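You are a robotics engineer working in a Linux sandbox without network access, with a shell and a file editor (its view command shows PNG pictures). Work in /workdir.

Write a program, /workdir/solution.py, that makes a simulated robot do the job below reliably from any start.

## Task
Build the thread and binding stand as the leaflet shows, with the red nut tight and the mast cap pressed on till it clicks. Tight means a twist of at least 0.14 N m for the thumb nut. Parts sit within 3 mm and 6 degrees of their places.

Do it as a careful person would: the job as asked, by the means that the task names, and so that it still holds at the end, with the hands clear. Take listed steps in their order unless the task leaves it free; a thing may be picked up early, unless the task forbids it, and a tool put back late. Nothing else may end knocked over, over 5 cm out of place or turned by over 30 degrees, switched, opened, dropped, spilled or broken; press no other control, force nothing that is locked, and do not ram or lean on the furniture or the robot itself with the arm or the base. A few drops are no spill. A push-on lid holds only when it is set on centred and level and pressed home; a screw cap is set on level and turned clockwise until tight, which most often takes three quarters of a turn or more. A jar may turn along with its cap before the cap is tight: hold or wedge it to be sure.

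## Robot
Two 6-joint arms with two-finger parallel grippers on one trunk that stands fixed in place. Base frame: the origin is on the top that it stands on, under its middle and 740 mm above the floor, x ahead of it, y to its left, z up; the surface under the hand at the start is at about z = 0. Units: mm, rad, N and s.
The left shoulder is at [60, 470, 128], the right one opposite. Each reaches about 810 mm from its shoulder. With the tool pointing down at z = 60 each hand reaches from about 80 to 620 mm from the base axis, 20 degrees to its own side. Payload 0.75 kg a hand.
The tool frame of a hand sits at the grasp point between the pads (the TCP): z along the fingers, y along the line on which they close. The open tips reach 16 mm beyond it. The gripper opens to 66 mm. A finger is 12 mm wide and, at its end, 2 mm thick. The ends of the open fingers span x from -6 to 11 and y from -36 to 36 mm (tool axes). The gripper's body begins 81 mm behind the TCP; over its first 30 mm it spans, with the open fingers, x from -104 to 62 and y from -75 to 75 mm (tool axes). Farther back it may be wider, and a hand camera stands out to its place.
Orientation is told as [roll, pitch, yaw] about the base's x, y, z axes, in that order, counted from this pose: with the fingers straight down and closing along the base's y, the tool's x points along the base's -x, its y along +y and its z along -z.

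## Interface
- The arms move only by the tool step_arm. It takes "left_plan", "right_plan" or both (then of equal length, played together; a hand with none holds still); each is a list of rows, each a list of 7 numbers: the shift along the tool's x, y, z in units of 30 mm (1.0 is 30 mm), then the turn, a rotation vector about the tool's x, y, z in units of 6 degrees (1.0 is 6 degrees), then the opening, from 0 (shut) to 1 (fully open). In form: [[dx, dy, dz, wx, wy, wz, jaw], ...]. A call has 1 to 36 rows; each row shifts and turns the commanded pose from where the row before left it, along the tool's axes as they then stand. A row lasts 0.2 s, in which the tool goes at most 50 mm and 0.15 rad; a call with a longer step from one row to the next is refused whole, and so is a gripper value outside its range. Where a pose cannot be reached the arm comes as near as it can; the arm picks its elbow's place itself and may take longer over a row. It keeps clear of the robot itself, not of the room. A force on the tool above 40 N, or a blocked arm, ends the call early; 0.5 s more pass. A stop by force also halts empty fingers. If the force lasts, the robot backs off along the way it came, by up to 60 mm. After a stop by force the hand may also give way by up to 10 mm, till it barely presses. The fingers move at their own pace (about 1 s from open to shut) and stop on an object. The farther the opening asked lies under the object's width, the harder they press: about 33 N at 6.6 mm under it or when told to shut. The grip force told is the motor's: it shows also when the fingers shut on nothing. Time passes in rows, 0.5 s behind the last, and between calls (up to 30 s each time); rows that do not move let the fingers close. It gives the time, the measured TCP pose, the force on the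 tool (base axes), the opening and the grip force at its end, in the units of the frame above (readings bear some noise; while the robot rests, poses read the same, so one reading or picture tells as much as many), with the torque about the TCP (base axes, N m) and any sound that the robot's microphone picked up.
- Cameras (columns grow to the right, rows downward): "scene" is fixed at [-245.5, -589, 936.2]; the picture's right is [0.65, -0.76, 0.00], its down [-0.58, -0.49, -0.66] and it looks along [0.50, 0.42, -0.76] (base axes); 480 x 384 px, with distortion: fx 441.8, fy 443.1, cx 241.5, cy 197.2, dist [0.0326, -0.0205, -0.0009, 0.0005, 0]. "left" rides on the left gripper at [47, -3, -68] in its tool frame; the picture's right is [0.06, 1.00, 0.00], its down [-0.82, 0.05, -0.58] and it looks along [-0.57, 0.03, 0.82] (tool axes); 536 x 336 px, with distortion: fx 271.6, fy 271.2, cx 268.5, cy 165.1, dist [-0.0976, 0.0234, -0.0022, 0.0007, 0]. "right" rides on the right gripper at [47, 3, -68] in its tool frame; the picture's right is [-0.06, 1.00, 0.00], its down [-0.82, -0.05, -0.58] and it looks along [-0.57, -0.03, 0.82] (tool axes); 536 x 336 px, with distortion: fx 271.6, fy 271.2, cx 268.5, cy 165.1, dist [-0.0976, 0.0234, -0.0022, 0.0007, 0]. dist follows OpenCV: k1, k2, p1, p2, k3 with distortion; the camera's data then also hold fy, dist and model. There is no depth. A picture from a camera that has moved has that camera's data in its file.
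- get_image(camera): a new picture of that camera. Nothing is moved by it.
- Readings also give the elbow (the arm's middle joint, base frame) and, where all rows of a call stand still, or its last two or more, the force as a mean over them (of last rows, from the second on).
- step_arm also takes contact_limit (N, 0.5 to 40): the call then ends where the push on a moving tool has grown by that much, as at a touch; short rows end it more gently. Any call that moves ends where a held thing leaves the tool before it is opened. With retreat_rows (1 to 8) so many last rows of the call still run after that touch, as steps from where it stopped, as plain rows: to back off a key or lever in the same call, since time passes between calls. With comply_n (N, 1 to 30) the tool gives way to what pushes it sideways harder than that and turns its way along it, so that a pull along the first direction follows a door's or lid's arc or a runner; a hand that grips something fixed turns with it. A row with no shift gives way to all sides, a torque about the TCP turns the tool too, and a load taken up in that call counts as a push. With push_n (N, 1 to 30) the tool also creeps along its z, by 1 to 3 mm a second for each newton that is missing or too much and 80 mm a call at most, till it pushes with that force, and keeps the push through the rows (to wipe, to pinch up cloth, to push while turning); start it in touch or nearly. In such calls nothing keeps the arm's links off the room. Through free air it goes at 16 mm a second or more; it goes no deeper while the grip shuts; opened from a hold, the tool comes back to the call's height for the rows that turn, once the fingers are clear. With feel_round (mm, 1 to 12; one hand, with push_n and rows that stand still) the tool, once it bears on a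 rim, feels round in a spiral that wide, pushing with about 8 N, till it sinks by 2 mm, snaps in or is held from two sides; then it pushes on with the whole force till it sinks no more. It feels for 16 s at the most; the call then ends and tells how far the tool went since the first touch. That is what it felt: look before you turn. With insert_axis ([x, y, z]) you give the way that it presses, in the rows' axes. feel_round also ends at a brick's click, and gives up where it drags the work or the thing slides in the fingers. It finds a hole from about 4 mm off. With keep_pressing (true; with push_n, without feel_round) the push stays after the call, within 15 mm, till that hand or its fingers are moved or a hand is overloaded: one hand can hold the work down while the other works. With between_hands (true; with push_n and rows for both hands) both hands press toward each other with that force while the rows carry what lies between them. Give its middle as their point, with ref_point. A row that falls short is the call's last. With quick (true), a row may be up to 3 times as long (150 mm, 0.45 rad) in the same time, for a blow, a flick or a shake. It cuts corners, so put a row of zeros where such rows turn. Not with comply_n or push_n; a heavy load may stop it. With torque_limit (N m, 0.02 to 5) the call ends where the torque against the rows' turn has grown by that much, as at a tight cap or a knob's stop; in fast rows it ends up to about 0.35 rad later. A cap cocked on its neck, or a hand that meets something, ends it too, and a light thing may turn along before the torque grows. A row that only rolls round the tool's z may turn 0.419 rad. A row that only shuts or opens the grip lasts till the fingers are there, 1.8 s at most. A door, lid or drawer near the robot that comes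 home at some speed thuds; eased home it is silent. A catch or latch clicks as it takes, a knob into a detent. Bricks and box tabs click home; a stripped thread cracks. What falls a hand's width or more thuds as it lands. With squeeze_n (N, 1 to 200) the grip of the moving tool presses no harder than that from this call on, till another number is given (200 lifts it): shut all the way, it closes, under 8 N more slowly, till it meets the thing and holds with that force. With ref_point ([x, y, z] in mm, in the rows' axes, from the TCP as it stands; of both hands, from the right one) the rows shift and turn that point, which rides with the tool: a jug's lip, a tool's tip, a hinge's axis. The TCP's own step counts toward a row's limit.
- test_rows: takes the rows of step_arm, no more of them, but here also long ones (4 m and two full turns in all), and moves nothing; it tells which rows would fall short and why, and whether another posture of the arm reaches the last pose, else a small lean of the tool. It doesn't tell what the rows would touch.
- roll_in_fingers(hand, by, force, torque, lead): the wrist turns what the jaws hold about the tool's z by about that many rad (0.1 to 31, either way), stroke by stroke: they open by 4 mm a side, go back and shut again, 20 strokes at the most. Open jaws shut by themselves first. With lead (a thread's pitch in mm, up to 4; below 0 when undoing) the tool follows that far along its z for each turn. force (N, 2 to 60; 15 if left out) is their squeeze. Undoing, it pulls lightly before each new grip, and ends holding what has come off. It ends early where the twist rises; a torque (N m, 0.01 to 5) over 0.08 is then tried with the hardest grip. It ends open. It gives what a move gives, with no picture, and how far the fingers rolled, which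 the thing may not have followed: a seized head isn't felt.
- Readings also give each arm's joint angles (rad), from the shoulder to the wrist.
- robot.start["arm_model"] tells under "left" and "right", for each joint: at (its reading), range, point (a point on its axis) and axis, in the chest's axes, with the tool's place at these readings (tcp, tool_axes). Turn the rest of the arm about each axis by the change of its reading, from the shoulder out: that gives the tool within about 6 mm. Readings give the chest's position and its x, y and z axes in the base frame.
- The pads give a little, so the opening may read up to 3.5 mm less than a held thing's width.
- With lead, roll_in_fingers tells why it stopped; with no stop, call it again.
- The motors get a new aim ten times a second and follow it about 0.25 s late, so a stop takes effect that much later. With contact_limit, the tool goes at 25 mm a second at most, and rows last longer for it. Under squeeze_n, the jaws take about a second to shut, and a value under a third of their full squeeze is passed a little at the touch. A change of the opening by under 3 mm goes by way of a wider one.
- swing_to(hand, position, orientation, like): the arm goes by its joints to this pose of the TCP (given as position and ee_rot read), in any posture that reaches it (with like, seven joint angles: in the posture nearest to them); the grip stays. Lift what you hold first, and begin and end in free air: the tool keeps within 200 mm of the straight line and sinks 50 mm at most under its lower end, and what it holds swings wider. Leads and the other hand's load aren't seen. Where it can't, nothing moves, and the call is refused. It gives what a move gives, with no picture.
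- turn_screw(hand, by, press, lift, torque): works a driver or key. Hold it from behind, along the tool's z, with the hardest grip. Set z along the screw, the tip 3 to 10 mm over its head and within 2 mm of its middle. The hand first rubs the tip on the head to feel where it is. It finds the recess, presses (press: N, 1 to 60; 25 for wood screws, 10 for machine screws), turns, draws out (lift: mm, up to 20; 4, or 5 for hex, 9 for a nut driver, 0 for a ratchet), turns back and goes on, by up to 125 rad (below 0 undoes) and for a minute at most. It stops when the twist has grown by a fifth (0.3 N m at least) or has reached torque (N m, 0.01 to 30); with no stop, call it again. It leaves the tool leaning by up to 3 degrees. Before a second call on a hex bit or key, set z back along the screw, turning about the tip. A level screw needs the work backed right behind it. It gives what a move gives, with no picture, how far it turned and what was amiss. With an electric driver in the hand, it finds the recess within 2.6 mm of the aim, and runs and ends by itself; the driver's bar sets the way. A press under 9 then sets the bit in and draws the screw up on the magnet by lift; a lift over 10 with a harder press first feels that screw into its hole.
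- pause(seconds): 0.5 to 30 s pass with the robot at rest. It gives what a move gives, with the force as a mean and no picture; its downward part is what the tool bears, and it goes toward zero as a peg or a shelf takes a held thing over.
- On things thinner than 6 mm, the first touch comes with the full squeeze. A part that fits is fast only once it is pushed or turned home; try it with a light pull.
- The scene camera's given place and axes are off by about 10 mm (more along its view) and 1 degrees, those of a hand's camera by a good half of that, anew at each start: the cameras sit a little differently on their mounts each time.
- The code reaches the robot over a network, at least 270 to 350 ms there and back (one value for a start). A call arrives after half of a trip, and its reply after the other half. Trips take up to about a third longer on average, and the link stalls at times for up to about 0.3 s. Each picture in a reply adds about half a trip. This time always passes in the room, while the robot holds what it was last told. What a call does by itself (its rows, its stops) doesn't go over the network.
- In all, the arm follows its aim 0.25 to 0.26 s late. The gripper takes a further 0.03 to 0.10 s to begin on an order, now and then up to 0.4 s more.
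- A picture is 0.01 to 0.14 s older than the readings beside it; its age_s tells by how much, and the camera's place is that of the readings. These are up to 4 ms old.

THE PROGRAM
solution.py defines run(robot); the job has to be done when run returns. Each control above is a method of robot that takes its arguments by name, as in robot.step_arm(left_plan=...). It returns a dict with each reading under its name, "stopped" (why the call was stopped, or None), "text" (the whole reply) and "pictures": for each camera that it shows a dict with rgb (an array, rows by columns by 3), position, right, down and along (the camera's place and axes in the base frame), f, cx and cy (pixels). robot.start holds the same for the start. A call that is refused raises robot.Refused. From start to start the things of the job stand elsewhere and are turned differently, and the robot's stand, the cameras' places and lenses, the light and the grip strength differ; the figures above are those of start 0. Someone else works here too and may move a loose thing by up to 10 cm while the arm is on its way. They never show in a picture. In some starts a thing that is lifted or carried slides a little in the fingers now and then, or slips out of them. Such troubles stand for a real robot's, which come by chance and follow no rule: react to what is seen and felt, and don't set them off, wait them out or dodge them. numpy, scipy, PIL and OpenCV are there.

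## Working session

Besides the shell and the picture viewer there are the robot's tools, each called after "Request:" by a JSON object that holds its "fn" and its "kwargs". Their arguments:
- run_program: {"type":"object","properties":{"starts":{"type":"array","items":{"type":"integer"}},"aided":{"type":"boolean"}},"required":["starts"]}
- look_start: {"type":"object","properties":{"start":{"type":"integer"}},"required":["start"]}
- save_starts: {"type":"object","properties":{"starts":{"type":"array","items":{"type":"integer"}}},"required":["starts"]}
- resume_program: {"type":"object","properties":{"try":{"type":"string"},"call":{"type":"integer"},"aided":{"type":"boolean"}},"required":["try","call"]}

Start 0 reads:
time_s: 0.0
left_position: [343.0, 79.9, 213.4]
left_ee_rot: [0.014, 0.01, -0.005]
left_ft_force: [-0.6, -0.7, 0.1]
left_ft_torque: [-0.01, 0.01, -0.01]
left_opening: 65.8
left_gripper_force: 0.0
left_joint angles: [0.942, 0.468, 0.0, 0.956, 0.0, 1.735, 0.937]
left_elbow: [173.6, 318.8, 368.8]
right_position: [395.9, -469.1, 207.7]
right_ee_rot: [-0.002, 0.014, 0.0]
right_ft_force: [0.5, -0.9, 0.1]
right_ft_torque: [-0.02, -0.01, -0.01]
right_opening: 66.2
right_gripper_force: 0.1
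right_joint angles: [0.003, -0.066, 0.0, 1.717, -0.002, 1.506, 0.002]
right_elbow: [98.0, -472.9, 431.8]
chest position: [0.0, -0.2, 127.9]
chest axes: [[1.0, 0.0, 0.0], [0.0, 1.0, 0.0], [0.0, 0.0, 1.0]]
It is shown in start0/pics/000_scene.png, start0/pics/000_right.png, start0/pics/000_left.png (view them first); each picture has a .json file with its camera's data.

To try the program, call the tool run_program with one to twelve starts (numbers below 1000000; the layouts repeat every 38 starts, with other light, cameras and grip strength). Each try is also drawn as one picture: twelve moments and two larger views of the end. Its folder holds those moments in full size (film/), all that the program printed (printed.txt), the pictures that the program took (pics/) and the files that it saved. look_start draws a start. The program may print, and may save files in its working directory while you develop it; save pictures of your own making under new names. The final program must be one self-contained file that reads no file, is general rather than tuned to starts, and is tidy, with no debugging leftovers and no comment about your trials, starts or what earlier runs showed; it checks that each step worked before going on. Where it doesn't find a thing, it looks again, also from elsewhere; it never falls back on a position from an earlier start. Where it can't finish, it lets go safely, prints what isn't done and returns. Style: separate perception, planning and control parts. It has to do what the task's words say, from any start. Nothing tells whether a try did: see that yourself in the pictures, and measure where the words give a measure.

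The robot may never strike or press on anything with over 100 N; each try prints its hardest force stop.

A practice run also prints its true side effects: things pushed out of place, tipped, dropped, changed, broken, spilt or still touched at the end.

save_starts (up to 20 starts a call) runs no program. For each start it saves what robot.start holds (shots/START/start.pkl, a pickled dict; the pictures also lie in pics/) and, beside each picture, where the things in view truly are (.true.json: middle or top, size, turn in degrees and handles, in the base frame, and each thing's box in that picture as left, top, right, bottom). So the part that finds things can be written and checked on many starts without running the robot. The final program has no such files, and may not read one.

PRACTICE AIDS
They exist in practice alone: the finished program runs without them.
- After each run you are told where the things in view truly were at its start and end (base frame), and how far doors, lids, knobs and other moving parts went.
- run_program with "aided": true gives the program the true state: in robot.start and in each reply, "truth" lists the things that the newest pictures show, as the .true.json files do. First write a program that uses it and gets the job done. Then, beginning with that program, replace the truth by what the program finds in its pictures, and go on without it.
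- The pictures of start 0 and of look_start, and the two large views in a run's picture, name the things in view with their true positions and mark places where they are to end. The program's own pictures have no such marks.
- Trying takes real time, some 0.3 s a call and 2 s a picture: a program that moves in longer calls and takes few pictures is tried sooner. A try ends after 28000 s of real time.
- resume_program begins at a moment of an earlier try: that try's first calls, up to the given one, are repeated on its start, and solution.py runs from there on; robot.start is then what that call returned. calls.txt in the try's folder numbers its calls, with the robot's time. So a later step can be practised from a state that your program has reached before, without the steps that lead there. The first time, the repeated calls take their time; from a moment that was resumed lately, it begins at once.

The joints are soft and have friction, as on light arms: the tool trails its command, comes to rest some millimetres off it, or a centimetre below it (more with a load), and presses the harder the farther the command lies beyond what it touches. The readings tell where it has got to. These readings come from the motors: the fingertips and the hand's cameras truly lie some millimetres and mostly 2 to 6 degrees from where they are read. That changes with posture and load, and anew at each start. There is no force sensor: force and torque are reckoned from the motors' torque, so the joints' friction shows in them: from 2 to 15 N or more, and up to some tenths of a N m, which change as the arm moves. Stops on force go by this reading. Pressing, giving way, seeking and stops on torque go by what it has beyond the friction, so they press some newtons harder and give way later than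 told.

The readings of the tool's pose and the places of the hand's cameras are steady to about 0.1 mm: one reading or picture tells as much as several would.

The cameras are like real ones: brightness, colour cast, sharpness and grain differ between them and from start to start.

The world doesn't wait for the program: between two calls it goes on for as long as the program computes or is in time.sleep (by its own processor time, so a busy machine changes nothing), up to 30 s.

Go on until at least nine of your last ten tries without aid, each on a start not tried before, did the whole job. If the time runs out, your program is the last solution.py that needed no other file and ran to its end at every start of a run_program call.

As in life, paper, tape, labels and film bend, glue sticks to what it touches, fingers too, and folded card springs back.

```bash
cd /workdir; ls -laR . | head -50; cat start0/pics/*.json; nproc; free -g
```

```text
.:
total 16
drwxr-xr-x  4 agent agent 4096 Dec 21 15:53 .
drwxr-xr-x 22 root  root  4096 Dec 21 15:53 ..
drwxr-xr-x  2 agent agent 4096 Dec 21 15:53 pics
drwxr-xr-x  3 agent agent 4096 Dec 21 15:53 start0

./pics:
total 8
drwxr-xr-x 2 agent agent 4096 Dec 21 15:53 .
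drwxr-xr-x 4 agent agent 4096 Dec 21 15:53 ..

./start0:
total 12
drwxr-xr-x 3 agent agent 4096 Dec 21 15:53 .
drwxr-xr-x 4 agent agent 4096 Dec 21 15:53 ..
drwxr-xr-x 2 agent agent 4096 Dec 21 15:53 pics

./start0/pics:
total 704
drwxr-xr-x 2 agent agent   4096 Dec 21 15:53 .
drwxr-xr-x 3 agent agent   4096 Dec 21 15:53 ..
-rw-r--r-- 1 agent agent    272 Jan  1  1970 000_left.json
-rw-r--r-- 1 agent agent 225933 Jan  1  1970 000_left.png
-rw-r--r-- 1 agent agent    277 Jan  1  1970 000_right.json
-rw-r--r-- 1 agent agent 197230 Jan  1  1970 000_right.png
-rw-r--r-- 1 agent agent    276 Jan  1  1970 000_scene.json
-rw-r--r-- 1 agent agent 269792 Jan  1  1970 000_scene.png
{"position": [295.8, 76.4, 283.0], "right": [-0.0545, 0.9984, 0.0146], "down": [0.8219, 0.0365, 0.5684], "along": [0.567, 0.0429, -0.8226], "f": 271.6, "cx": 268.5, "cy": 165.1, "fy": 271.2, "dist": [-0.0976, 0.0234, -0.0022, 0.0007, 0], "model": "radial", "age_s": 0.097}{"position": [350.1, -467.1, 276.6], "right": [0.0591, 0.9982, -0.0017], "down": [0.8237, -0.0478, 0.5649], "along": [0.5638, -0.0347, -0.8251], "f": 271.6, "cx": 268.5, "cy": 165.1, "fy": 271.2, "dist": [-0.0976, 0.0234, -0.0022, 0.0007, 0], "model": "radial", "age_s": 0.106}{"position": [-245.5, -589.0, 936.2], "right": [0.6451, -0.7641, 0.0], "down": [-0.5773, -0.4874, -0.6551], "along": [0.5006, 0.4226, -0.7555], "f": 441.8, "cx": 241.5, "cy": 197.2, "fy": 443.1, "dist": [0.0326, -0.0205, -0.0009, 0.0005, 0], "model": "radial", "age_s": 0.108}2
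               total        used        free      shared  buff/cache   available
Mem:               3           0           3           0           0           3
Swap:              0           0           0
```

View /workdir/start0/pics/000_scene.png

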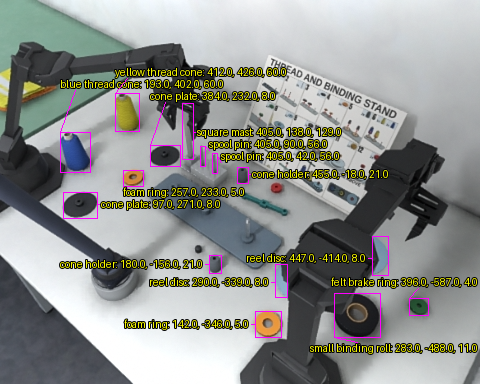

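View /workdir/start0/pics/000_left.png

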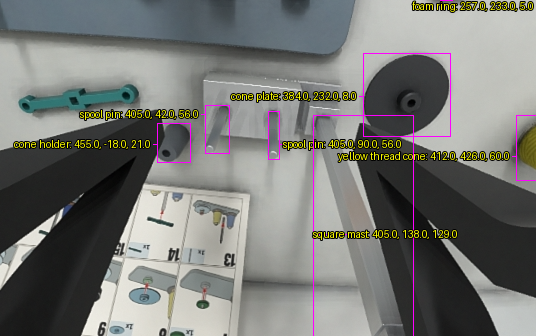

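View /workdir/start0/pics/000_right.png

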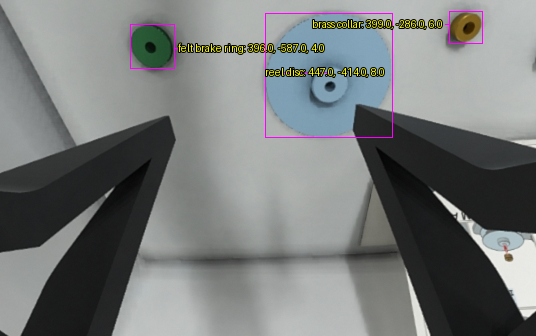

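Request:
{"fn": "save_starts", "kwargs": {"starts": [0,1,2,3,4,5,6,7,8,9,10,11,12,13,14,15,16,17,18,19]}}

```text
shots/0: start.pkl, pics/000_scene.true.json, pics/000_right.true.json, pics/000_left.true.json
shots/1: start.pkl, pics/000_scene.true.json, pics/000_right.true.json, pics/000_left.true.json
shots/2: start.pkl, pics/000_scene.true.json, pics/000_right.true.json, pics/000_left.true.json
shots/3: start.pkl, pics/000_scene.true.json, pics/000_right.true.json, pics/000_left.true.json
shots/4: start.pkl, pics/000_scene.true.json, pics/000_right.true.json, pics/000_left.true.json
shots/5: start.pkl, pics/000_scene.true.json, pics/000_right.true.json, pics/000_left.true.json
shots/6: start.pkl, pics/000_scene.true.json, pics/000_right.true.json, pics/000_left.true.json
shots/7: start.pkl, pics/000_scene.true.json, pics/000_right.true.json, pics/000_left.true.json
shots/8: start.pkl, pics/000_scene.true.json, pics/000_right.true.json, pics/000_left.true.json
shots/9: start.pkl, pics/000_scene.true.json, pics/000_right.true.json, pics/000_left.true.json
shots/10: start.pkl, pics/000_scene.true.json, pics/000_right.true.json, pics/000_left.true.json
shots/11: start.pkl, pics/000_scene.true.json, pics/000_right.true.json, pics/000_left.true.json
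shots/12: start.pkl, pics/000_scene.true.json, pics/000_right.true.json, pics/000_left.true.json
shots/13: start.pkl, pics/000_scene.true.json, pics/000_right.true.json, pics/000_left.true.json
shots/14: start.pkl, pics/000_scene.true.json, pics/000_right.true.json, pics/000_left.true.json
shots/15: start.pkl, pics/000_scene.true.json, pics/000_right.true.json, pics/000_left.true.json
shots/16: start.pkl, pics/000_scene.true.json, pics/000_right.true.json, pics/000_left.true.json
shots/17: start.pkl, pics/000_scene.true.json, pics/000_right.true.json, pics/000_left.true.json
shots/18: start.pkl, pics/000_scene.true.json, pics/000_right.true.json, pics/000_left.true.json
shots/19: start.pkl, pics/000_scene.true.json, pics/000_right.true.json, pics/000_left.true.json
```

Request:
{"fn": "look_start", "kwargs": {"start": 1}}

```text
time_s: 0.0
left_position: [322.8, 142.6, 241.6]
left_ee_rot: [0.012, 0.01, -0.004]
left_ft_force: [0.1, 0.2, -0.3]
left_ft_torque: [0.0, -0.03, 0.03]
left_opening: 66.1
left_gripper_force: 0.0
left_joint angles: [0.895, 0.227, 0.0, 1.23, 0.0, 1.702, 0.89]
left_elbow: [139.2, 370.8, 405.4]
right_position: [269.3, -103.3, 214.2]
right_ee_rot: [-0.014, 0.009, 0.005]
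right_ft_force: [-0.3, -0.3, -0.2]
right_ft_torque: [0.01, 0.0, -0.03]
right_opening: 66.1
right_gripper_force: 0.0
right_joint angles: [1.052, 0.227, 0.0, 1.321, 0.002, 1.609, 1.047]
right_elbow: [120.7, -360.4, 404.6]
chest position: [-0.0, -0.0, 127.8]
chest axes: [[1.0, 0.0004, 0.0], [-0.0004, 1.0, 0.0], [0.0, 0.0, 1.0]]
pictures: runs/002_start1/pics/000_scene.png, runs/002_start1/pics/000_right.png, runs/002_start1/pics/000_left.png
```

```bash
cd /workdir; ls -R shots/0 runs; cat shots/0/pics/000_scene.true.json; echo; cat shots/0/pics/000_left.true.json; python3 -c "
import pickle
d=pickle.load(open('shots/0/start.pkl','rb'))
for k,v in d.items():
    if k=='pictures':
        for c,p in v.items(): print(c,{a:(b if a!='rgb' else b.shape) for a,b in p.items()})
    else: print(k,repr(v))
"; python3 --version; pip list 2>/dev/null
```

```text
runs:
002_start1

runs/002_start1:
pics

runs/002_start1/pics:
000_left.json
000_left.png
000_right.json
000_right.png
000_scene.json
000_scene.png

shots/0:
pics
start.pkl

shots/0/pics:
000_left.json
000_left.png
000_left.true.json
000_right.json
000_right.png
000_right.true.json
000_scene.json
000_scene.png
000_scene.true.json
{"time_s": 0.0, "things": [{"name": "spool pin", "centre": [405.0, 90.0, 56.0], "size": [8.0, 8.0, 100.0], "yaw": -90.0, "tilt": 0, "foot_top_z": [6.0, 106.0], "box": [200, 146, 205, 166]}, {"name": "cone plate", "centre": [97.0, 271.0, 8.0], "size": [92.0, 90.0, 15.0], "yaw": -28.0, "tilt": 0, "foot_top_z": [0.0, 15.0], "box": [63, 192, 97, 218]}, {"name": "foam ring", "centre": [257.0, 233.0, 5.0], "size": [58.0, 58.0, 9.0], "yaw": 45.0, "tilt": 0, "foot_top_z": [0.0, 9.0], "box": [123, 170, 143, 186]}, {"name": "cone holder", "centre": [455.0, -18.0, 21.0], "size": [31.0, 31.0, 41.0], "yaw": -1.0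, "tilt": 0, "foot_top_z": [0.0, 41.0], "box": [237, 167, 248, 183]}, {"name": "blue thread cone", "centre": [193.0, 402.0, 60.0], "size": [68.0, 68.0, 120.0], "yaw": -123.0, "tilt": 0, "foot_top_z": [0.0, 120.0], "box": [60, 132, 90, 172]}, {"name": "spool pin", "centre": [405.0, 42.0, 56.0], "size": [8.0, 8.0, 100.0], "yaw": -90.0, "tilt": 0, "foot_top_z": [6.0, 106.0], "box": [212, 153, 217, 173]}, {"name": "cone plate", "centre": [384.0, 232.0, 8.0], "size": [92.0, 90.0, 15.0], "yaw": -84.0, "tilt": 0, "foot_top_z": [0.0, 15.0], "box": [150, 145, 180, 166]}, {"name": "foam ring", "centre": [142.0, -346.0, 5.0], "size": [58.0, 58.0, 9.0], "yaw": -144.0, "tilt": 0, "foot_top_z": [0.0, 9.0], "box": [255, 311, 281, 337]}, {"name": "cone holder", "centre": [180.0, -156.0, 21.0], "size": [31.0, 31.0, 41.0], "yaw": 46.0, "tilt": 0, "foot_top_z": [0.0, 41.0], "box": [209, 255, 221, 273]}, {"name": "yellow thread cone", "centre": [412.0, 426.0, 60.0], "size": [68.0, 68.0, 120.0], "yaw": 166.0, "tilt": 0, "foot_top_z": [0.0, 120.0], "box": [115, 93, 139, 131]}, {"name": "felt brake ring", "centre": [396.0, -587.0, 4.0], "size": [40.0, 38.0, 8.0], "yaw": -97.0, "tilt": 0, "foot_top_z": [0.0, 8.0], "box": [409, 298, 428, 315]}, {"name": "reel disc", "centre": [290.0, -339.0, 8.0], "size": [130.0, 127.0, 15.0], "yaw": -173.0, "tilt": 0, "foot_top_z": [0.0, 15.0], "box": [275, 264, 287, 297]}, {"name": "reel disc", "centre": [447.0, -414.0, 8.0], "size": [130.0, 127.0, 15.0], "yaw": 89.0, "tilt": 0, "foot_top_z": [0.0, 15.0], "box": [372, 236, 388, 275]}, {"name": "small binding roll", "centre": [283.0, -488.0, 11.0], "size": [96.0, 94.0, 22.0], "yaw": -80.0, "tilt": 0, "foot_top_z": [0.0, 22.0], "box": [334, 293, 380, 337]}, {"name": "brass collar", "centre": [399.0, -286.0, 6.0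], "size": [24.0, 23.0, 12.0], "yaw": 160.0, "tilt": 0, "foot_top_z": [0.0, 12.0]}, {"name": "square mast", "centre": [405.0, 138.0, 129.0], "size": [12.0, 12.0, 246.0], "yaw": -90.0, "tilt": 0, "foot_top_z": [6.0, 252.0], "box": [182, 103, 193, 159]}]}
{"time_s": 0.0, "things": [{"name": "spool pin", "centre": [405.0, 90.0, 56.0], "size": [8.0, 8.0, 100.0], "yaw": -90.0, "tilt": 0, "foot_top_z": [6.0, 106.0], "box": [268, 111, 279, 159]}, {"name": "cone plate", "centre": [97.0, 271.0, 8.0], "size": [92.0, 90.0, 15.0], "yaw": -28.0, "tilt": 0, "foot_top_z": [0.0, 15.0]}, {"name": "foam ring", "centre": [257.0, 233.0, 5.0], "size": [58.0, 58.0, 9.0], "yaw": 45.0, "tilt": 0, "foot_top_z": [0.0, 9.0], "box": [427, -16, 478, -1]}, {"name": "cone holder", "centre": [455.0, -18.0, 21.0], "size": [31.0, 31.0, 41.0], "yaw": -1.0, "tilt": 0, "foot_top_z": [0.0, 41.0], "box": [157, 123, 190, 162]}, {"name": "blue thread cone", "centre": [193.0, 402.0, 60.0], "size": [68.0, 68.0, 120.0], "yaw": -123.0, "tilt": 0, "foot_top_z": [0.0, 120.0]}, {"name": "spool pin", "centre": [405.0, 42.0, 56.0], "size": [8.0, 8.0, 100.0], "yaw": -90.0, "tilt": 0, "foot_top_z": [6.0, 106.0], "box": [205, 105, 229, 153]}, {"name": "cone plate", "centre": [384.0, 232.0, 8.0], "size": [92.0, 90.0, 15.0], "yaw": -84.0, "tilt": 0, "foot_top_z": [0.0, 15.0], "box": [363, 53, 450, 136]}, {"name": "foam ring", "centre": [142.0, -346.0, 5.0], "size": [58.0, 58.0, 9.0], "yaw": -144.0, "tilt": 0, "foot_top_z": [0.0, 9.0]}, {"name": "cone holder", "centre": [180.0, -156.0, 21.0], "size": [31.0, 31.0, 41.0], "yaw": 46.0, "tilt": 0, "foot_top_z": [0.0, 41.0]}, {"name": "yellow thread cone", "centre": [412.0, 426.0, 60.0], "size": [68.0, 68.0, 120.0], "yaw": 166.0, "tilt": 0, "foot_top_z": [0.0, 120.0], "box": [516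, 115, 553, 180]}, {"name": "felt brake ring", "centre": [396.0, -587.0, 4.0], "size": [40.0, 38.0, 8.0], "yaw": -97.0, "tilt": 0, "foot_top_z": [0.0, 8.0]}, {"name": "reel disc", "centre": [290.0, -339.0, 8.0], "size": [130.0, 127.0, 15.0], "yaw": -173.0, "tilt": 0, "foot_top_z": [0.0, 15.0]}, {"name": "reel disc", "centre": [447.0, -414.0, 8.0], "size": [130.0, 127.0, 15.0], "yaw": 89.0, "tilt": 0, "foot_top_z": [0.0, 15.0]}, {"name": "small binding roll", "centre": [283.0, -488.0, 11.0], "size": [96.0, 94.0, 22.0], "yaw": -80.0, "tilt": 0, "foot_top_z": [0.0, 22.0]}, {"name": "brass collar", "centre": [399.0, -286.0, 6.0], "size": [24.0, 23.0, 12.0], "yaw": 160.0, "tilt": 0, "foot_top_z": [0.0, 12.0]}, {"name": "square mast", "centre": [405.0, 138.0, 129.0], "size": [12.0, 12.0, 246.0], "yaw": -90.0, "tilt": 0, "foot_top_z": [6.0, 252.0], "box": [313, 115, 413, 348]}]}stopped None
text 'time_s: 0.0\nleft_position: [343.0, 79.9, 213.4]\nleft_ee_rot: [0.014, 0.01, -0.005]\nleft_ft_force: [-0.6, -0.7, 0.1]\nleft_ft_torque: [-0.01, 0.01, -0.01]\nleft_opening: 65.8\nleft_gripper_force: 0.0\nleft_joint angles: [0.942, 0.468, 0.0, 0.956, 0.0, 1.735, 0.937]\nleft_elbow: [173.6, 318.8, 368.8]\nright_position: [395.9, -469.1, 207.7]\nright_ee_rot: [-0.002, 0.014, 0.0]\nright_ft_force: [0.5, -0.9, 0.1]\nright_ft_torque: [-0.02, -0.01, -0.01]\nright_opening: 66.2\nright_gripper_force: 0.1\nright_joint angles: [0.003, -0.066, 0.0, 1.717, -0.002, 1.506, 0.002]\nright_elbow: [98.0, -472.9, 431.8]\nchest position: [0.0, -0.2, 127.9]\nchest axes: [[1.0, 0.0, 0.0], [0.0, 1.0, 0.0], [0.0, 0.0, 1.0]]'
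time_s 0.0
left_position [343.0, 79.9, 213.4]
left_ee_rot [0.014, 0.01, -0.005]
left_ft_force [-0.6, -0.7, 0.1]
left_ft_torque [-0.01, 0.01, -0.01]
left_opening 65.8
left_gripper_force 0.0
left_joint angles [0.942, 0.468, 0.0, 0.956, 0.0, 1.735, 0.937]
left_elbow [173.6, 318.8, 368.8]
right_position [395.9, -469.1, 207.7]
right_ee_rot [-0.002, 0.014, 0.0]
right_ft_force [0.5, -0.9, 0.1]
right_ft_torque [-0.02, -0.01, -0.01]
right_opening 66.2
right_gripper_force 0.1
right_joint angles [0.003, -0.066, 0.0, 1.717, -0.002, 1.506, 0.002]
right_elbow [98.0, -472.9, 431.8]
chest position [0.0, -0.2, 127.9]
chest axes [[1.0, 0.0, 0.0], [0.0, 1.0, 0.0], [0.0, 0.0, 1.0]]
scene {'position': array([-245.5, -589. ,  936.2]), 'right': array([ 0.6451, -0.7641,  0.    ]), 'down': array([-0.5773, -0.4874, -0.6551]), 'along': array([ 0.5006,  0.4226, -0.7555]), 'f': 441.8, 'cx': 241.5, 'cy': 197.2, 'fy': 443.1, 'dist': array([ 0.0326, -0.0205, -0.0009,  0.0005,  0.    ]), 'model': 'radial', 'age_s': 0.108, 'rgb': (384, 480, 3)}
right {'position': array([ 350.1, -467.1,  276.6]), 'right': array([ 0.0591,  0.9982, -0.0017]), 'down': array([ 0.8237, -0.0478,  0.5649]), 'along': array([ 0.5638, -0.0347, -0.8251]), 'f': 271.6, 'cx': 268.5, 'cy': 165.1, 'fy': 271.2, 'dist': array([-0.0976,  0.0234, -0.0022,  0.0007,  0.    ]), 'model': 'radial', 'age_s': 0.106, 'rgb': (336, 536, 3)}
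left {'position': array([295.8,  76.4, 283. ]), 'right': array([-0.0545,  0.9984,  0.0146]), 'down': array([0.8219, 0.0365, 0.5684]), 'along': array([ 0.567 ,  0.0429, -0.8226]), 'f': 271.6, 'cx': 268.5, 'cy': 165.1, 'fy': 271.2, 'dist': array([-0.0976,  0.0234, -0.0022,  0.0007,  0.    ]), 'model': 'radial', 'age_s': 0.097, 'rgb': (336, 536, 3)}
arm_model {'left': {'at': [0.943, 0.46775, 0.0, 0.95609, 0.00052, 1.73486, 0.93689], 'range': [[-3.05433, 3.05433], [-1.81514, 1.22173], [0.0, 0.0], [0.03491, 3.10669], [-3.05433, 3.05433], [-1.8326, 2.19911], [-3.05433, 3.05433]], 'point': [[60.0, 470.0, -48.0], [60.0, 470.0, 0.0], [60.0, 470.0, 0.0], [170.7, 317.5, 241.0], [286.9, 157.4, 270.3], [345.0, 77.3, 284.9], [343.9, 78.8, 180.2]], 'axis': [[0.0, 0.0, -1.0], [0.8093, 0.5874, 0.0], [0.0, 0.0, 0.0], [0.8093, 0.5874, 0.0], [-0.581, 0.8006, -0.1465], [0.8094, 0.5873, -0.0005], [0.0104, -0.0135, 0.9999]], 'slides': [False, False, False, False, False, False, False], 'tcp': [343.0, 80.0, 85.2], 'tool_axes': [[-0.9999, 0.0054, 0.0097], [0.0055, 0.9999, 0.0135], [-0.0096, 0.0135, -0.9999]]}, 'right': {'at': [0.00314, -0.06685, 0.0, 1.71671, -0.00157, 1.5057, 0.00192], 'range': [[-3.05433, 3.05433], [-1.81514, 1.22173], [0.0, 0.0], [0.03491, 3.10669], [-3.05433, 3.05433], [-1.8326, 2.19911], [-3.05433, 3.05433]], 'point': [[60.0, -470.0, -48.0], [60.0, -470.0, 0.0], [60.0, -470.0, 0.0], [99.4, -469.9, 303.3], [298.8, -469.2, 287.5], [398.4, -468.9, 279.6], [397.0, -469.1, 174.9]], 'axis': [[0.0, 0.0, 1.0], [-0.0032, 1.0, 0.0], [0.0, 0.0, 0.0], [-0.0032, 1.0, 0.0], [0.9969, 0.0032, -0.0791], [-0.0033, 1.0, -0.0016], [-0.014, -0.0017, -0.9999]], 'slides': [False, False, False, False, False, False, False], 'tcp': [395.7, -469.2, 79.9], 'tool_axes': [[-0.9999, -0.0006, 0.0132], [-0.0006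, 1.0, -0.0017], [-0.0132, -0.0017, -0.9999]]}}
Python 3.13.15
```

View /workdir/runs/002_start1/pics/000_scene.png

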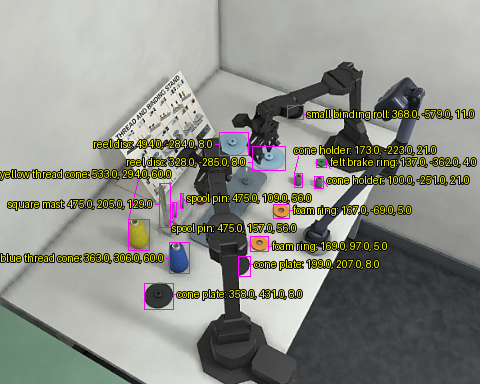

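View /workdir/v/a.png

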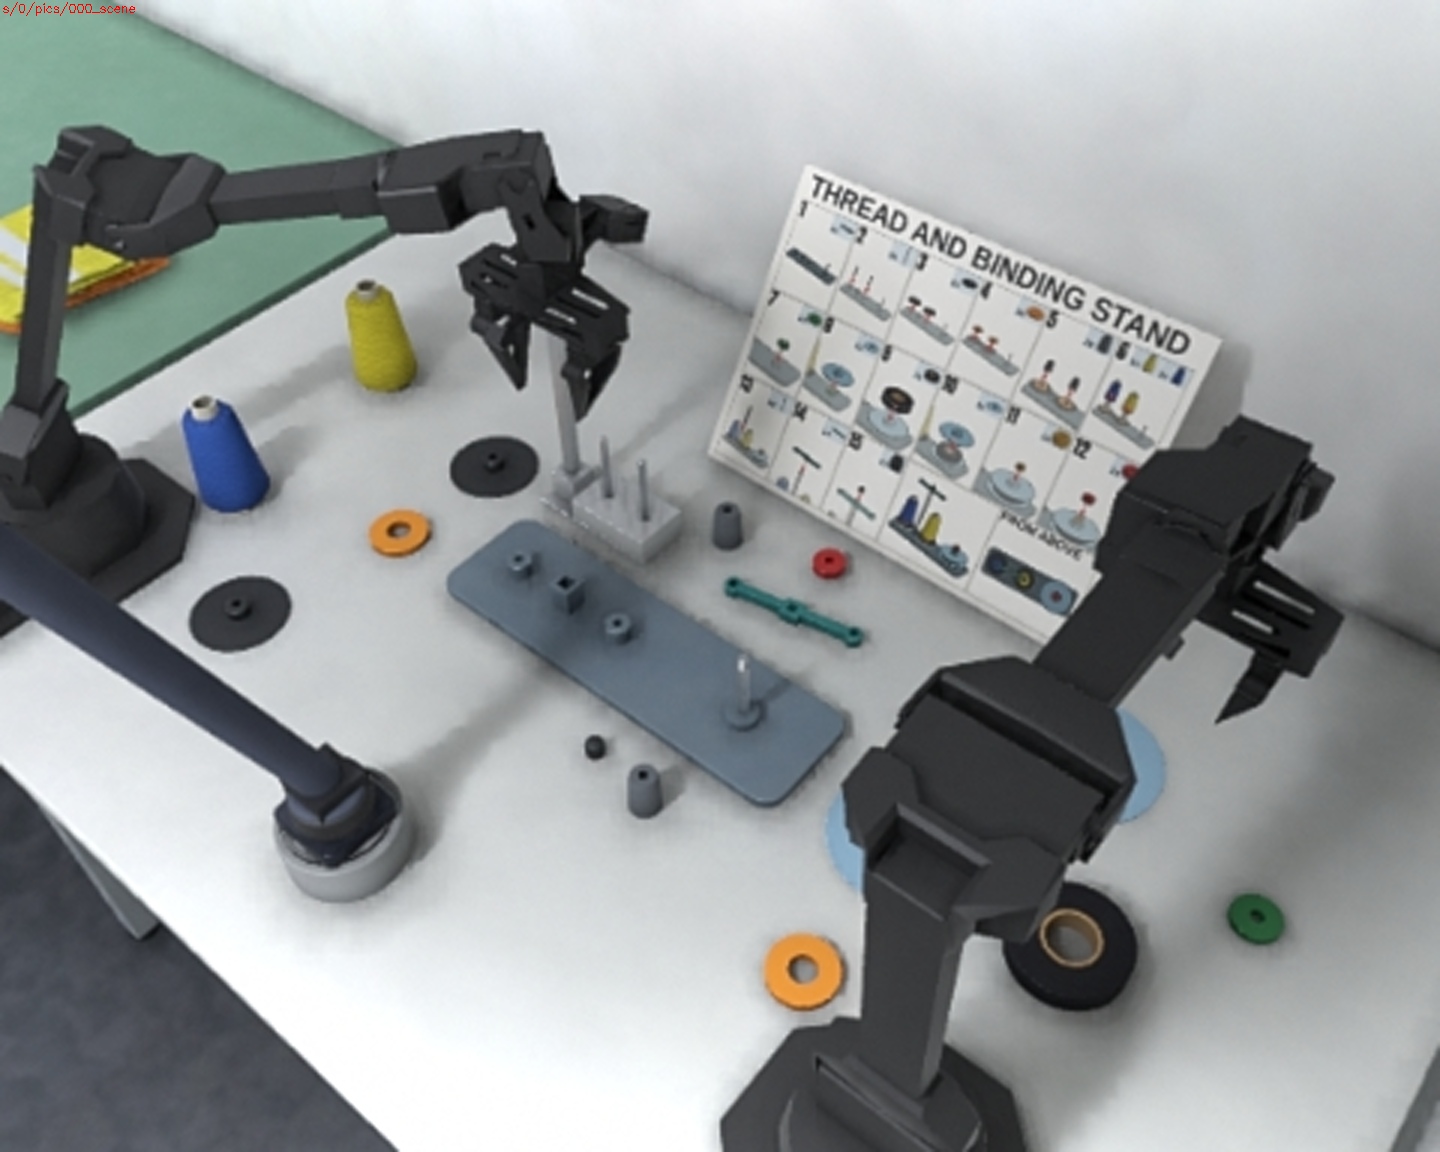

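View /workdir/v/b.png

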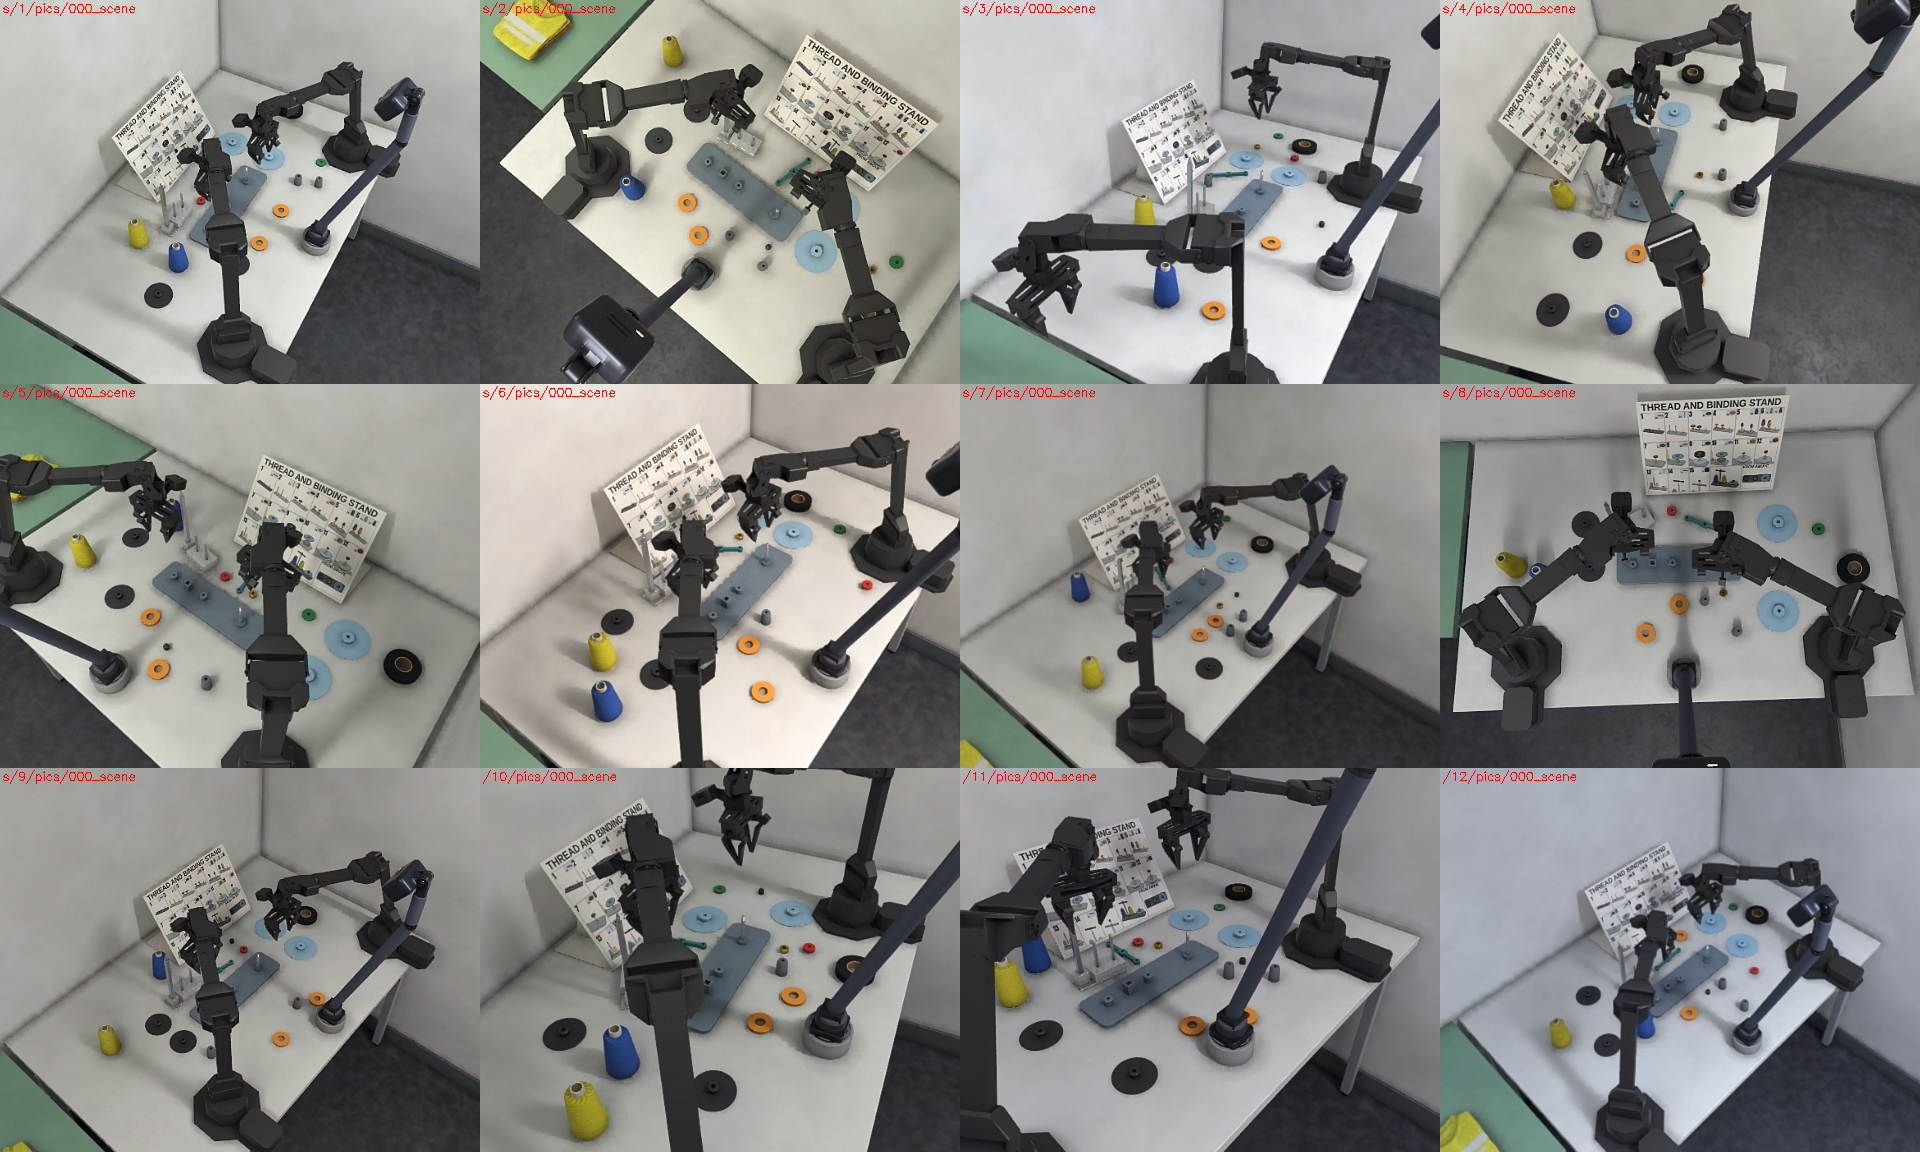

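Request:
{"fn": "save_starts", "kwargs": {"starts": [20,21,22,23,24,25,26,27,28,29,30,31,32,33,34,35,36,37]}}

```text
shots/20: start.pkl, pics/000_scene.true.json, pics/000_right.true.json, pics/000_left.true.json
shots/21: start.pkl, pics/000_scene.true.json, pics/000_right.true.json, pics/000_left.true.json
shots/22: start.pkl, pics/000_scene.true.json, pics/000_right.true.json, pics/000_left.true.json
shots/23: start.pkl, pics/000_scene.true.json, pics/000_right.true.json, pics/000_left.true.json
shots/24: start.pkl, pics/000_scene.true.json, pics/000_right.true.json, pics/000_left.true.json
shots/25: start.pkl, pics/000_scene.true.json, pics/000_right.true.json, pics/000_left.true.json
shots/26: start.pkl, pics/000_scene.true.json, pics/000_right.true.json, pics/000_left.true.json
shots/27: start.pkl, pics/000_scene.true.json, pics/000_right.true.json, pics/000_left.true.json
shots/28: start.pkl, pics/000_scene.true.json, pics/000_right.true.json, pics/000_left.true.json
shots/29: start.pkl, pics/000_scene.true.json, pics/000_right.true.json, pics/000_left.true.json
shots/30: start.pkl, pics/000_scene.true.json, pics/000_right.true.json, pics/000_left.true.json
shots/31: start.pkl, pics/000_scene.true.json, pics/000_right.true.json, pics/000_left.true.json
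shots/32: start.pkl, pics/000_scene.true.json, pics/000_right.true.json, pics/000_left.true.json
shots/33: start.pkl, pics/000_scene.true.json, pics/000_right.true.json, pics/000_left.true.json
shots/34: start.pkl, pics/000_scene.true.json, pics/000_right.true.json, pics/000_left.true.json
shots/35: start.pkl, pics/000_scene.true.json, pics/000_right.true.json, pics/000_left.true.json
shots/36: start.pkl, pics/000_scene.true.json, pics/000_right.true.json, pics/000_left.true.json
shots/37: start.pkl, pics/000_scene.true.json, pics/000_right.true.json, pics/000_left.true.json
```

```bash
cd /workdir; cat > tab.py <<'E'
import json,collections,pickle,numpy as np
D=collections.defaultdict(list)
for s in range(38):
    t=json.load(open(f'shots/{s}/pics/000_scene.true.json'))
    ks=[k for k in t if k not in('time_s','things')]
    if ks: print(s,ks)
    for th in t['things']:
        D[th['name']].append((s,th))
for n,l in D.items():
    c=np.array([t['centre'] for s,t in l])
    print(n,len(l),set(tuple(t['size']) for s,t in l),c.min(0),c.max(0),set(k for s,t in l for k in t), set(t['tilt'] for s,t in l))
for s in range(38):
    d=pickle.load(open(f'shots/{s}/start.pkl','rb'))
    p=d['pictures']['scene']
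    t=json.load(open(f'shots/{s}/pics/000_scene.true.json'))
    print(s,d['left_position'],d['right_position'],d['left_elbow'],d['chest position'],p['position'],p['f'],p['rgb'].shape,d['pictures']['left']['f'],d['pictures']['left']['rgb'].shape,[(th['centre'][:2],th['yaw']) for th in t['things'] if 'mast' in th['name']])
E
python3 tab.py
```

```text
spool pin 76 {(8.0, 8.0, 100.0)} [ 402. -100.   56.] [534. 261.  56.] {'name', 'size', 'foot_top_z', 'centre', 'tilt', 'box', 'yaw'} {0}
cone plate 76 {(92.0, 90.0, 15.0)} [70.  2.  8.] [659. 472.   8.] {'name', 'size', 'foot_top_z', 'centre', 'tilt', 'box', 'yaw'} {0}
foam ring 75 {(58.0, 58.0, 9.0)} [  -3. -346.    5.] [513. 326.   5.] {'name', 'size', 'foot_top_z', 'centre', 'tilt', 'box', 'yaw'} {0}
cone holder 76 {(31.0, 31.0, 41.0)} [  71. -460.   21.] [532. 364.  21.] {'name', 'size', 'foot_top_z', 'centre', 'tilt', 'box', 'yaw'} {0}
blue thread cone 38 {(68.0, 68.0, 120.0)} [ 55. 125.  60.] [648. 529.  60.] {'name', 'size', 'foot_top_z', 'centre', 'tilt', 'box', 'yaw'} {0}
yellow thread cone 38 {(68.0, 68.0, 120.0)} [127.  78.  60.] [614. 561.  60.] {'name', 'size', 'foot_top_z', 'centre', 'tilt', 'box', 'yaw'} {0}
felt brake ring 37 {(40.0, 38.0, 8.0)} [ 137. -705.    4.] [611. -81.   4.] {'name', 'size', 'foot_top_z', 'centre', 'tilt', 'box', 'yaw'} {0}
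reel disc 76 {(130.0, 127.0, 15.0)} [  54. -518.    8.] [ 548. -174.    8.] {'name', 'size', 'foot_top_z', 'centre', 'tilt', 'box', 'yaw'} {0}
small binding roll 38 {(96.0, 94.0, 22.0)} [  -6. -660.   11.] [ 514. -236.   11.] {'name', 'size', 'foot_top_z', 'centre', 'tilt', 'box', 'yaw'} {0}
brass collar 37 {(24.0, 23.0, 12.0)} [  46. -574.    6.] [572. 139.   6.] {'name', 'size', 'foot_top_z', 'centre', 'tilt', 'box', 'yaw'} {0}
square mast 38 {(12.0, 12.0, 246.0)} [387.  -4. 129.] [540. 308. 129.] {'name', 'size', 'foot_top_z', 'centre', 'tilt', 'box', 'yaw'} {0}
guide arm 3 {(142.0, 20.0, 12.0)} [ 228. -158.    6.] [488.  78.   6.] {'name', 'size', 'foot_top_z', 'centre', 'tilt', 'box', 'yaw'} {0}
0 [343.0, 79.9, 213.4] [395.9, -469.1, 207.7] [173.6, 318.8, 368.8] [0.0, -0.2, 127.9] [-245.5 -589.   936.2] 441.8 (384, 480, 3) 271.6 (336, 536, 3) [([405.0, 138.0], -90.0)]
1 [322.8, 142.6, 241.6] [269.3, -103.3, 214.2] [139.2, 370.8, 405.4] [-0.0, -0.0, 127.8] [-260.9 1036.2 1499. ] 518.2 (384, 480, 3) 271.6 (336, 536, 3) [([475.0, 205.0], -90.0)]
2 [372.1, 188.7, 214.2] [330.1, -124.4, 213.9] [152.0, 387.2, 405.8] [-0.0, -0.1, 127.9] [  27.   -83.7 1215.7] 387.3 (384, 480, 3) 271.6 (336, 536, 3) [([409.0, 215.0], -81.0)]
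3 [391.9, 616.2, 198.1] [398.4, -374.5, 252.7] [121.8, 500.2, 425.2] [-0.1, 0.0, 128.0] [-205.3 1092.   953.1] 518.2 (384, 480, 3) 271.6 (336, 536, 3) [([447.0, 9.0], -87.0)]
4 [317.1, 155.4, 281.9] [336.5, -105.6, 237.4] [133.3, 380.8, 409.2] [0.1, 0.0, 128.0] [  70.9  602.3 1010.4] 349.7 (384, 480, 3) 271.6 (336, 536, 3) [([447.0, 150.0], -85.0)]
5 [332.6, 117.0, 213.7] [332.4, -252.8, 248.0] [151.7, 353.4, 395.4] [0.0, 0.0, 128.0] [-180.4 -596.9 1065.7] 430.7 (384, 480, 3) 271.6 (336, 536, 3) [([469.0, 155.0], -99.0)]
6 [327.7, 129.5, 214.0] [320.7, -145.4, 214.2] [144.7, 358.7, 403.3] [-0.0, -0.0, 128.0] [-225.9  740.6 1152.5] 518.2 (384, 480, 3) 271.6 (336, 536, 3) [([535.0, 80.0], -95.0)]
7 [315.3, 158.4, 241.0] [328.7, -127.3, 214.0] [126.7, 386.2, 412.7] [0.1, 0.0, 128.1] [-573.4 1040.7 1365.5] 518.2 (384, 480, 3) 271.6 (336, 536, 3) [([471.0, 173.0], -65.0)]
8 [323.6, 139.5, 214.1] [269.8, -101.8, 213.5] [136.7, 371.8, 407.9] [-0.1, -0.0, 127.9] [  30.4    5.9 1195.2] 383.3 (384, 480, 3) 271.6 (336, 536, 3) [([451.0, 193.0], -62.0)]
9 [339.9, 242.2, 272.1] [279.3, -72.6, 213.7] [115.0, 428.9, 426.5] [0.0, 0.1, 128.1] [-448.2  998.6 1495.8] 518.2 (384, 480, 3) 271.6 (336, 536, 3) [([475.0, 293.0], -90.0)]
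10 [347.3, 62.1, 236.0] [288.3, -204.3, 278.7] [184.2, 293.8, 340.4] [-0.0, 0.0, 127.8] [-68.6 655.3 763.3] 457.1 (384, 480, 3) 271.6 (336, 536, 3) [([435.0, 80.0], -59.0)]
11 [341.0, 88.8, 213.2] [346.2, -232.2, 260.5] [165.5, 324.2, 373.6] [0.1, 0.1, 128.0] [-386.5  511.6  669.4] 420.9 (384, 480, 3) 271.6 (336, 536, 3) [([418.0, 84.0], -96.0)]
12 [341.0, 89.5, 213.2] [371.1, -189.9, 213.9] [164.7, 324.3, 379.7] [0.1, 0.1, 127.9] [-545.   843.4 1490.7] 518.2 (384, 480, 3) 271.6 (336, 536, 3) [([459.0, 138.0], -92.0)]
13 [316.5, 274.0, 282.5] [286.4, -34.9, 212.5] [82.5, 453.1, 431.4] [0.0, 0.0, 128.1] [  78.7 -106.2 1181.8] 377.6 (384, 480, 3) 271.6 (336, 536, 3) [([478.0, 308.0], -78.0)]
14 [337.2, 101.5, 213.8] [324.2, -137.4, 240.1] [157.6, 336.7, 383.3] [0.0, 0.1, 128.0] [ -87.2  790.2 1190.2] 507.4 (384, 480, 3) 271.6 (336, 536, 3) [([515.0, 200.0], -112.0)]
15 [341.1, 86.9, 213.0] [326.3, -133.6, 213.9] [167.4, 325.0, 375.4] [0.1, 0.2, 128.0] [-144.5 -573.7  949.8] 455.3 (384, 480, 3) 271.6 (336, 536, 3) [([414.0, 89.0], -92.0)]
16 [323.7, 139.4, 214.3] [311.3, -165.3, 238.3] [138.2, 374.4, 406.7] [0.1, 0.0, 128.0] [-414.3  547.4  708.9] 370.3 (384, 480, 3) 271.6 (336, 536, 3) [([490.0, 140.0], -104.0)]
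17 [327.0, 131.8, 213.5] [376.6, -177.8, 214.6] [142.5, 366.8, 403.8] [0.1, 0.0, 127.9] [-119.   808.2 1100.4] 518.2 (384, 480, 3) 271.6 (336, 536, 3) [([480.0, 210.0], -90.0)]
18 [346.4, 64.6, 212.4] [351.7, -223.5, 214.5] [177.3, 302.8, 356.3] [0.1, -0.0, 128.2] [-603.6 1044.  1236.9] 518.2 (384, 480, 3) 271.6 (336, 536, 3) [([500.0, 86.0], -102.0)]
19 [349.9, 41.5, 212.7] [419.8, -299.0, 214.3] [190.1, 274.9, 325.0] [0.0, -0.0, 128.0] [-319.   686.5 1158.6] 518.2 (384, 480, 3) 271.6 (336, 536, 3) [([475.0, 119.0], -87.0)]
20 [286.2, 33.9, 264.9] [295.8, -194.3, 268.1] [163.0, 273.2, 336.1] [-0.1, -0.0, 127.9] [-350.8 -673.6 1359.7] 467.8 (384, 480, 3) 271.6 (336, 536, 3) [([462.0, 100.0], -80.0)]
21 [325.0, 136.4, 214.1] [394.9, -469.4, 208.4] [142.8, 369.1, 405.6] [-0.1, 0.1, 128.1] [-197.6 -492.5  913.8] 394.4 (384, 480, 3) 271.6 (336, 536, 3) [([472.0, 205.0], -74.0)]
22 [350.7, 37.0, 212.3] [290.2, -201.3, 285.4] [192.9, 269.4, 318.5] [-0.1, 0.1, 127.9] [-152.6  644.8 1310.9] 518.2 (384, 480, 3) 271.6 (336, 536, 3) [([484.0, 96.0], -74.0)]
23 [335.9, 106.9, 242.6] [306.4, -173.4, 273.3] [158.9, 339.7, 385.7] [-0.0, -0.1, 128.0] [-493.4 1017.6 1380.4] 518.2 (384, 480, 3) 271.6 (336, 536, 3) [([509.0, 155.0], -97.0)]
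24 [346.0, 65.0, 212.9] [374.9, -182.3, 214.5] [179.1, 303.0, 355.8] [0.1, -0.0, 128.2] [  37.5 -106.7 1158.3] 395.2 (384, 480, 3) 271.6 (336, 536, 3) [([481.0, -4.0], -92.0)]
25 [338.5, 98.0, 246.6] [283.7, -210.9, 286.2] [165.5, 327.2, 378.9] [0.2, 0.0, 128.0] [  68.4  -73.5 1147.9] 381.9 (384, 480, 3) 271.6 (336, 536, 3) [([406.0, 90.0], -66.0)]
26 [332.2, 118.8, 213.6] [323.6, -138.4, 213.9] [151.8, 356.6, 393.5] [-0.0, -0.1, 128.1] [-74.6 707.6 787.4] 443.8 (384, 480, 3) 271.6 (336, 536, 3) [([475.0, 193.0], -90.0)]
27 [326.7, 133.9, 259.7] [325.0, -136.4, 260.4] [144.4, 360.1, 404.8] [-0.0, -0.0, 128.0] [-252.5  868.  1100.4] 518.2 (384, 480, 3) 271.6 (336, 536, 3) [([470.0, 202.0], -101.0)]
28 [340.1, 92.2, 213.4] [356.7, -215.6, 214.6] [163.7, 328.8, 378.8] [0.1, -0.1, 128.2] [-311.8  564.1 1189.9] 518.2 (384, 480, 3) 271.6 (336, 536, 3) [([475.0, 143.0], -90.0)]
29 [350.5, 37.7, 212.9] [310.0, -281.2, 333.1] [194.7, 272.4, 315.9] [-0.1, 0.2, 128.0] [-101.9  372.6  926.1] 364.1 (384, 480, 3) 271.6 (336, 536, 3) [([498.0, 111.0], -68.0)]
30 [362.3, 278.6, 241.7] [348.9, -53.1, 234.5] [110.7, 436.2, 427.5] [-0.2, 0.2, 128.1] [  46.2 -199.5 1112.5] 396.3 (384, 480, 3) 271.6 (336, 536, 3) [([540.0, 162.0], -100.0)]
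31 [311.8, 166.6, 269.0] [396.1, -470.1, 263.9] [126.0, 394.6, 416.5] [0.0, -0.1, 128.2] [-185.3  675.9  833.2] 436.1 (384, 480, 3) 271.6 (336, 536, 3) [([473.0, 200.0], -93.0)]
32 [364.3, 203.7, 214.4] [347.0, -63.7, 212.4] [141.4, 398.2, 415.4] [0.1, -0.1, 128.1] [-194.8 -132.1 1462.7] 482.5 (384, 480, 3) 271.6 (336, 536, 3) [([439.0, 175.0], -91.0)]
33 [394.0, 135.0, 213.5] [378.8, -174.6, 214.7] [184.6, 344.2, 376.1] [-0.0, -0.1, 128.1] [-319.8 1022.4 1455.2] 518.2 (384, 480, 3) 271.6 (336, 536, 3) [([468.0, 146.0], -88.0)]
34 [288.2, 14.5, 213.2] [395.3, -469.5, 208.8] [160.8, 270.9, 337.1] [-0.1, -0.1, 128.1] [-456.1  488.4  722.1] 413.2 (384, 480, 3) 271.6 (336, 536, 3) [([387.0, 29.0], -72.0)]
35 [297.6, 189.7, 263.0] [396.2, -469.7, 256.9] [108.3, 415.0, 422.9] [0.1, 0.1, 128.0] [ -93.8  -12.3 1132.1] 345.7 (384, 480, 3) 271.6 (336, 536, 3) [([478.0, 196.0], -81.0)]
36 [333.6, 115.1, 213.4] [361.0, -208.3, 214.6] [151.5, 350.9, 393.3] [0.1, -0.1, 128.0] [-208.  -555.4  985.7] 373.3 (384, 480, 3) 271.6 (336, 536, 3) [([410.0, 153.0], -69.0)]
37 [321.4, 267.8, 248.1] [396.3, -470.5, 242.7] [86.7, 449.7, 429.3] [-0.1, -0.0, 128.0] [ 115.5 -112.1 1183.5] 387.2 (384, 480, 3) 271.6 (336, 536, 3) [([475.0, 254.0], -90.0)]
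```

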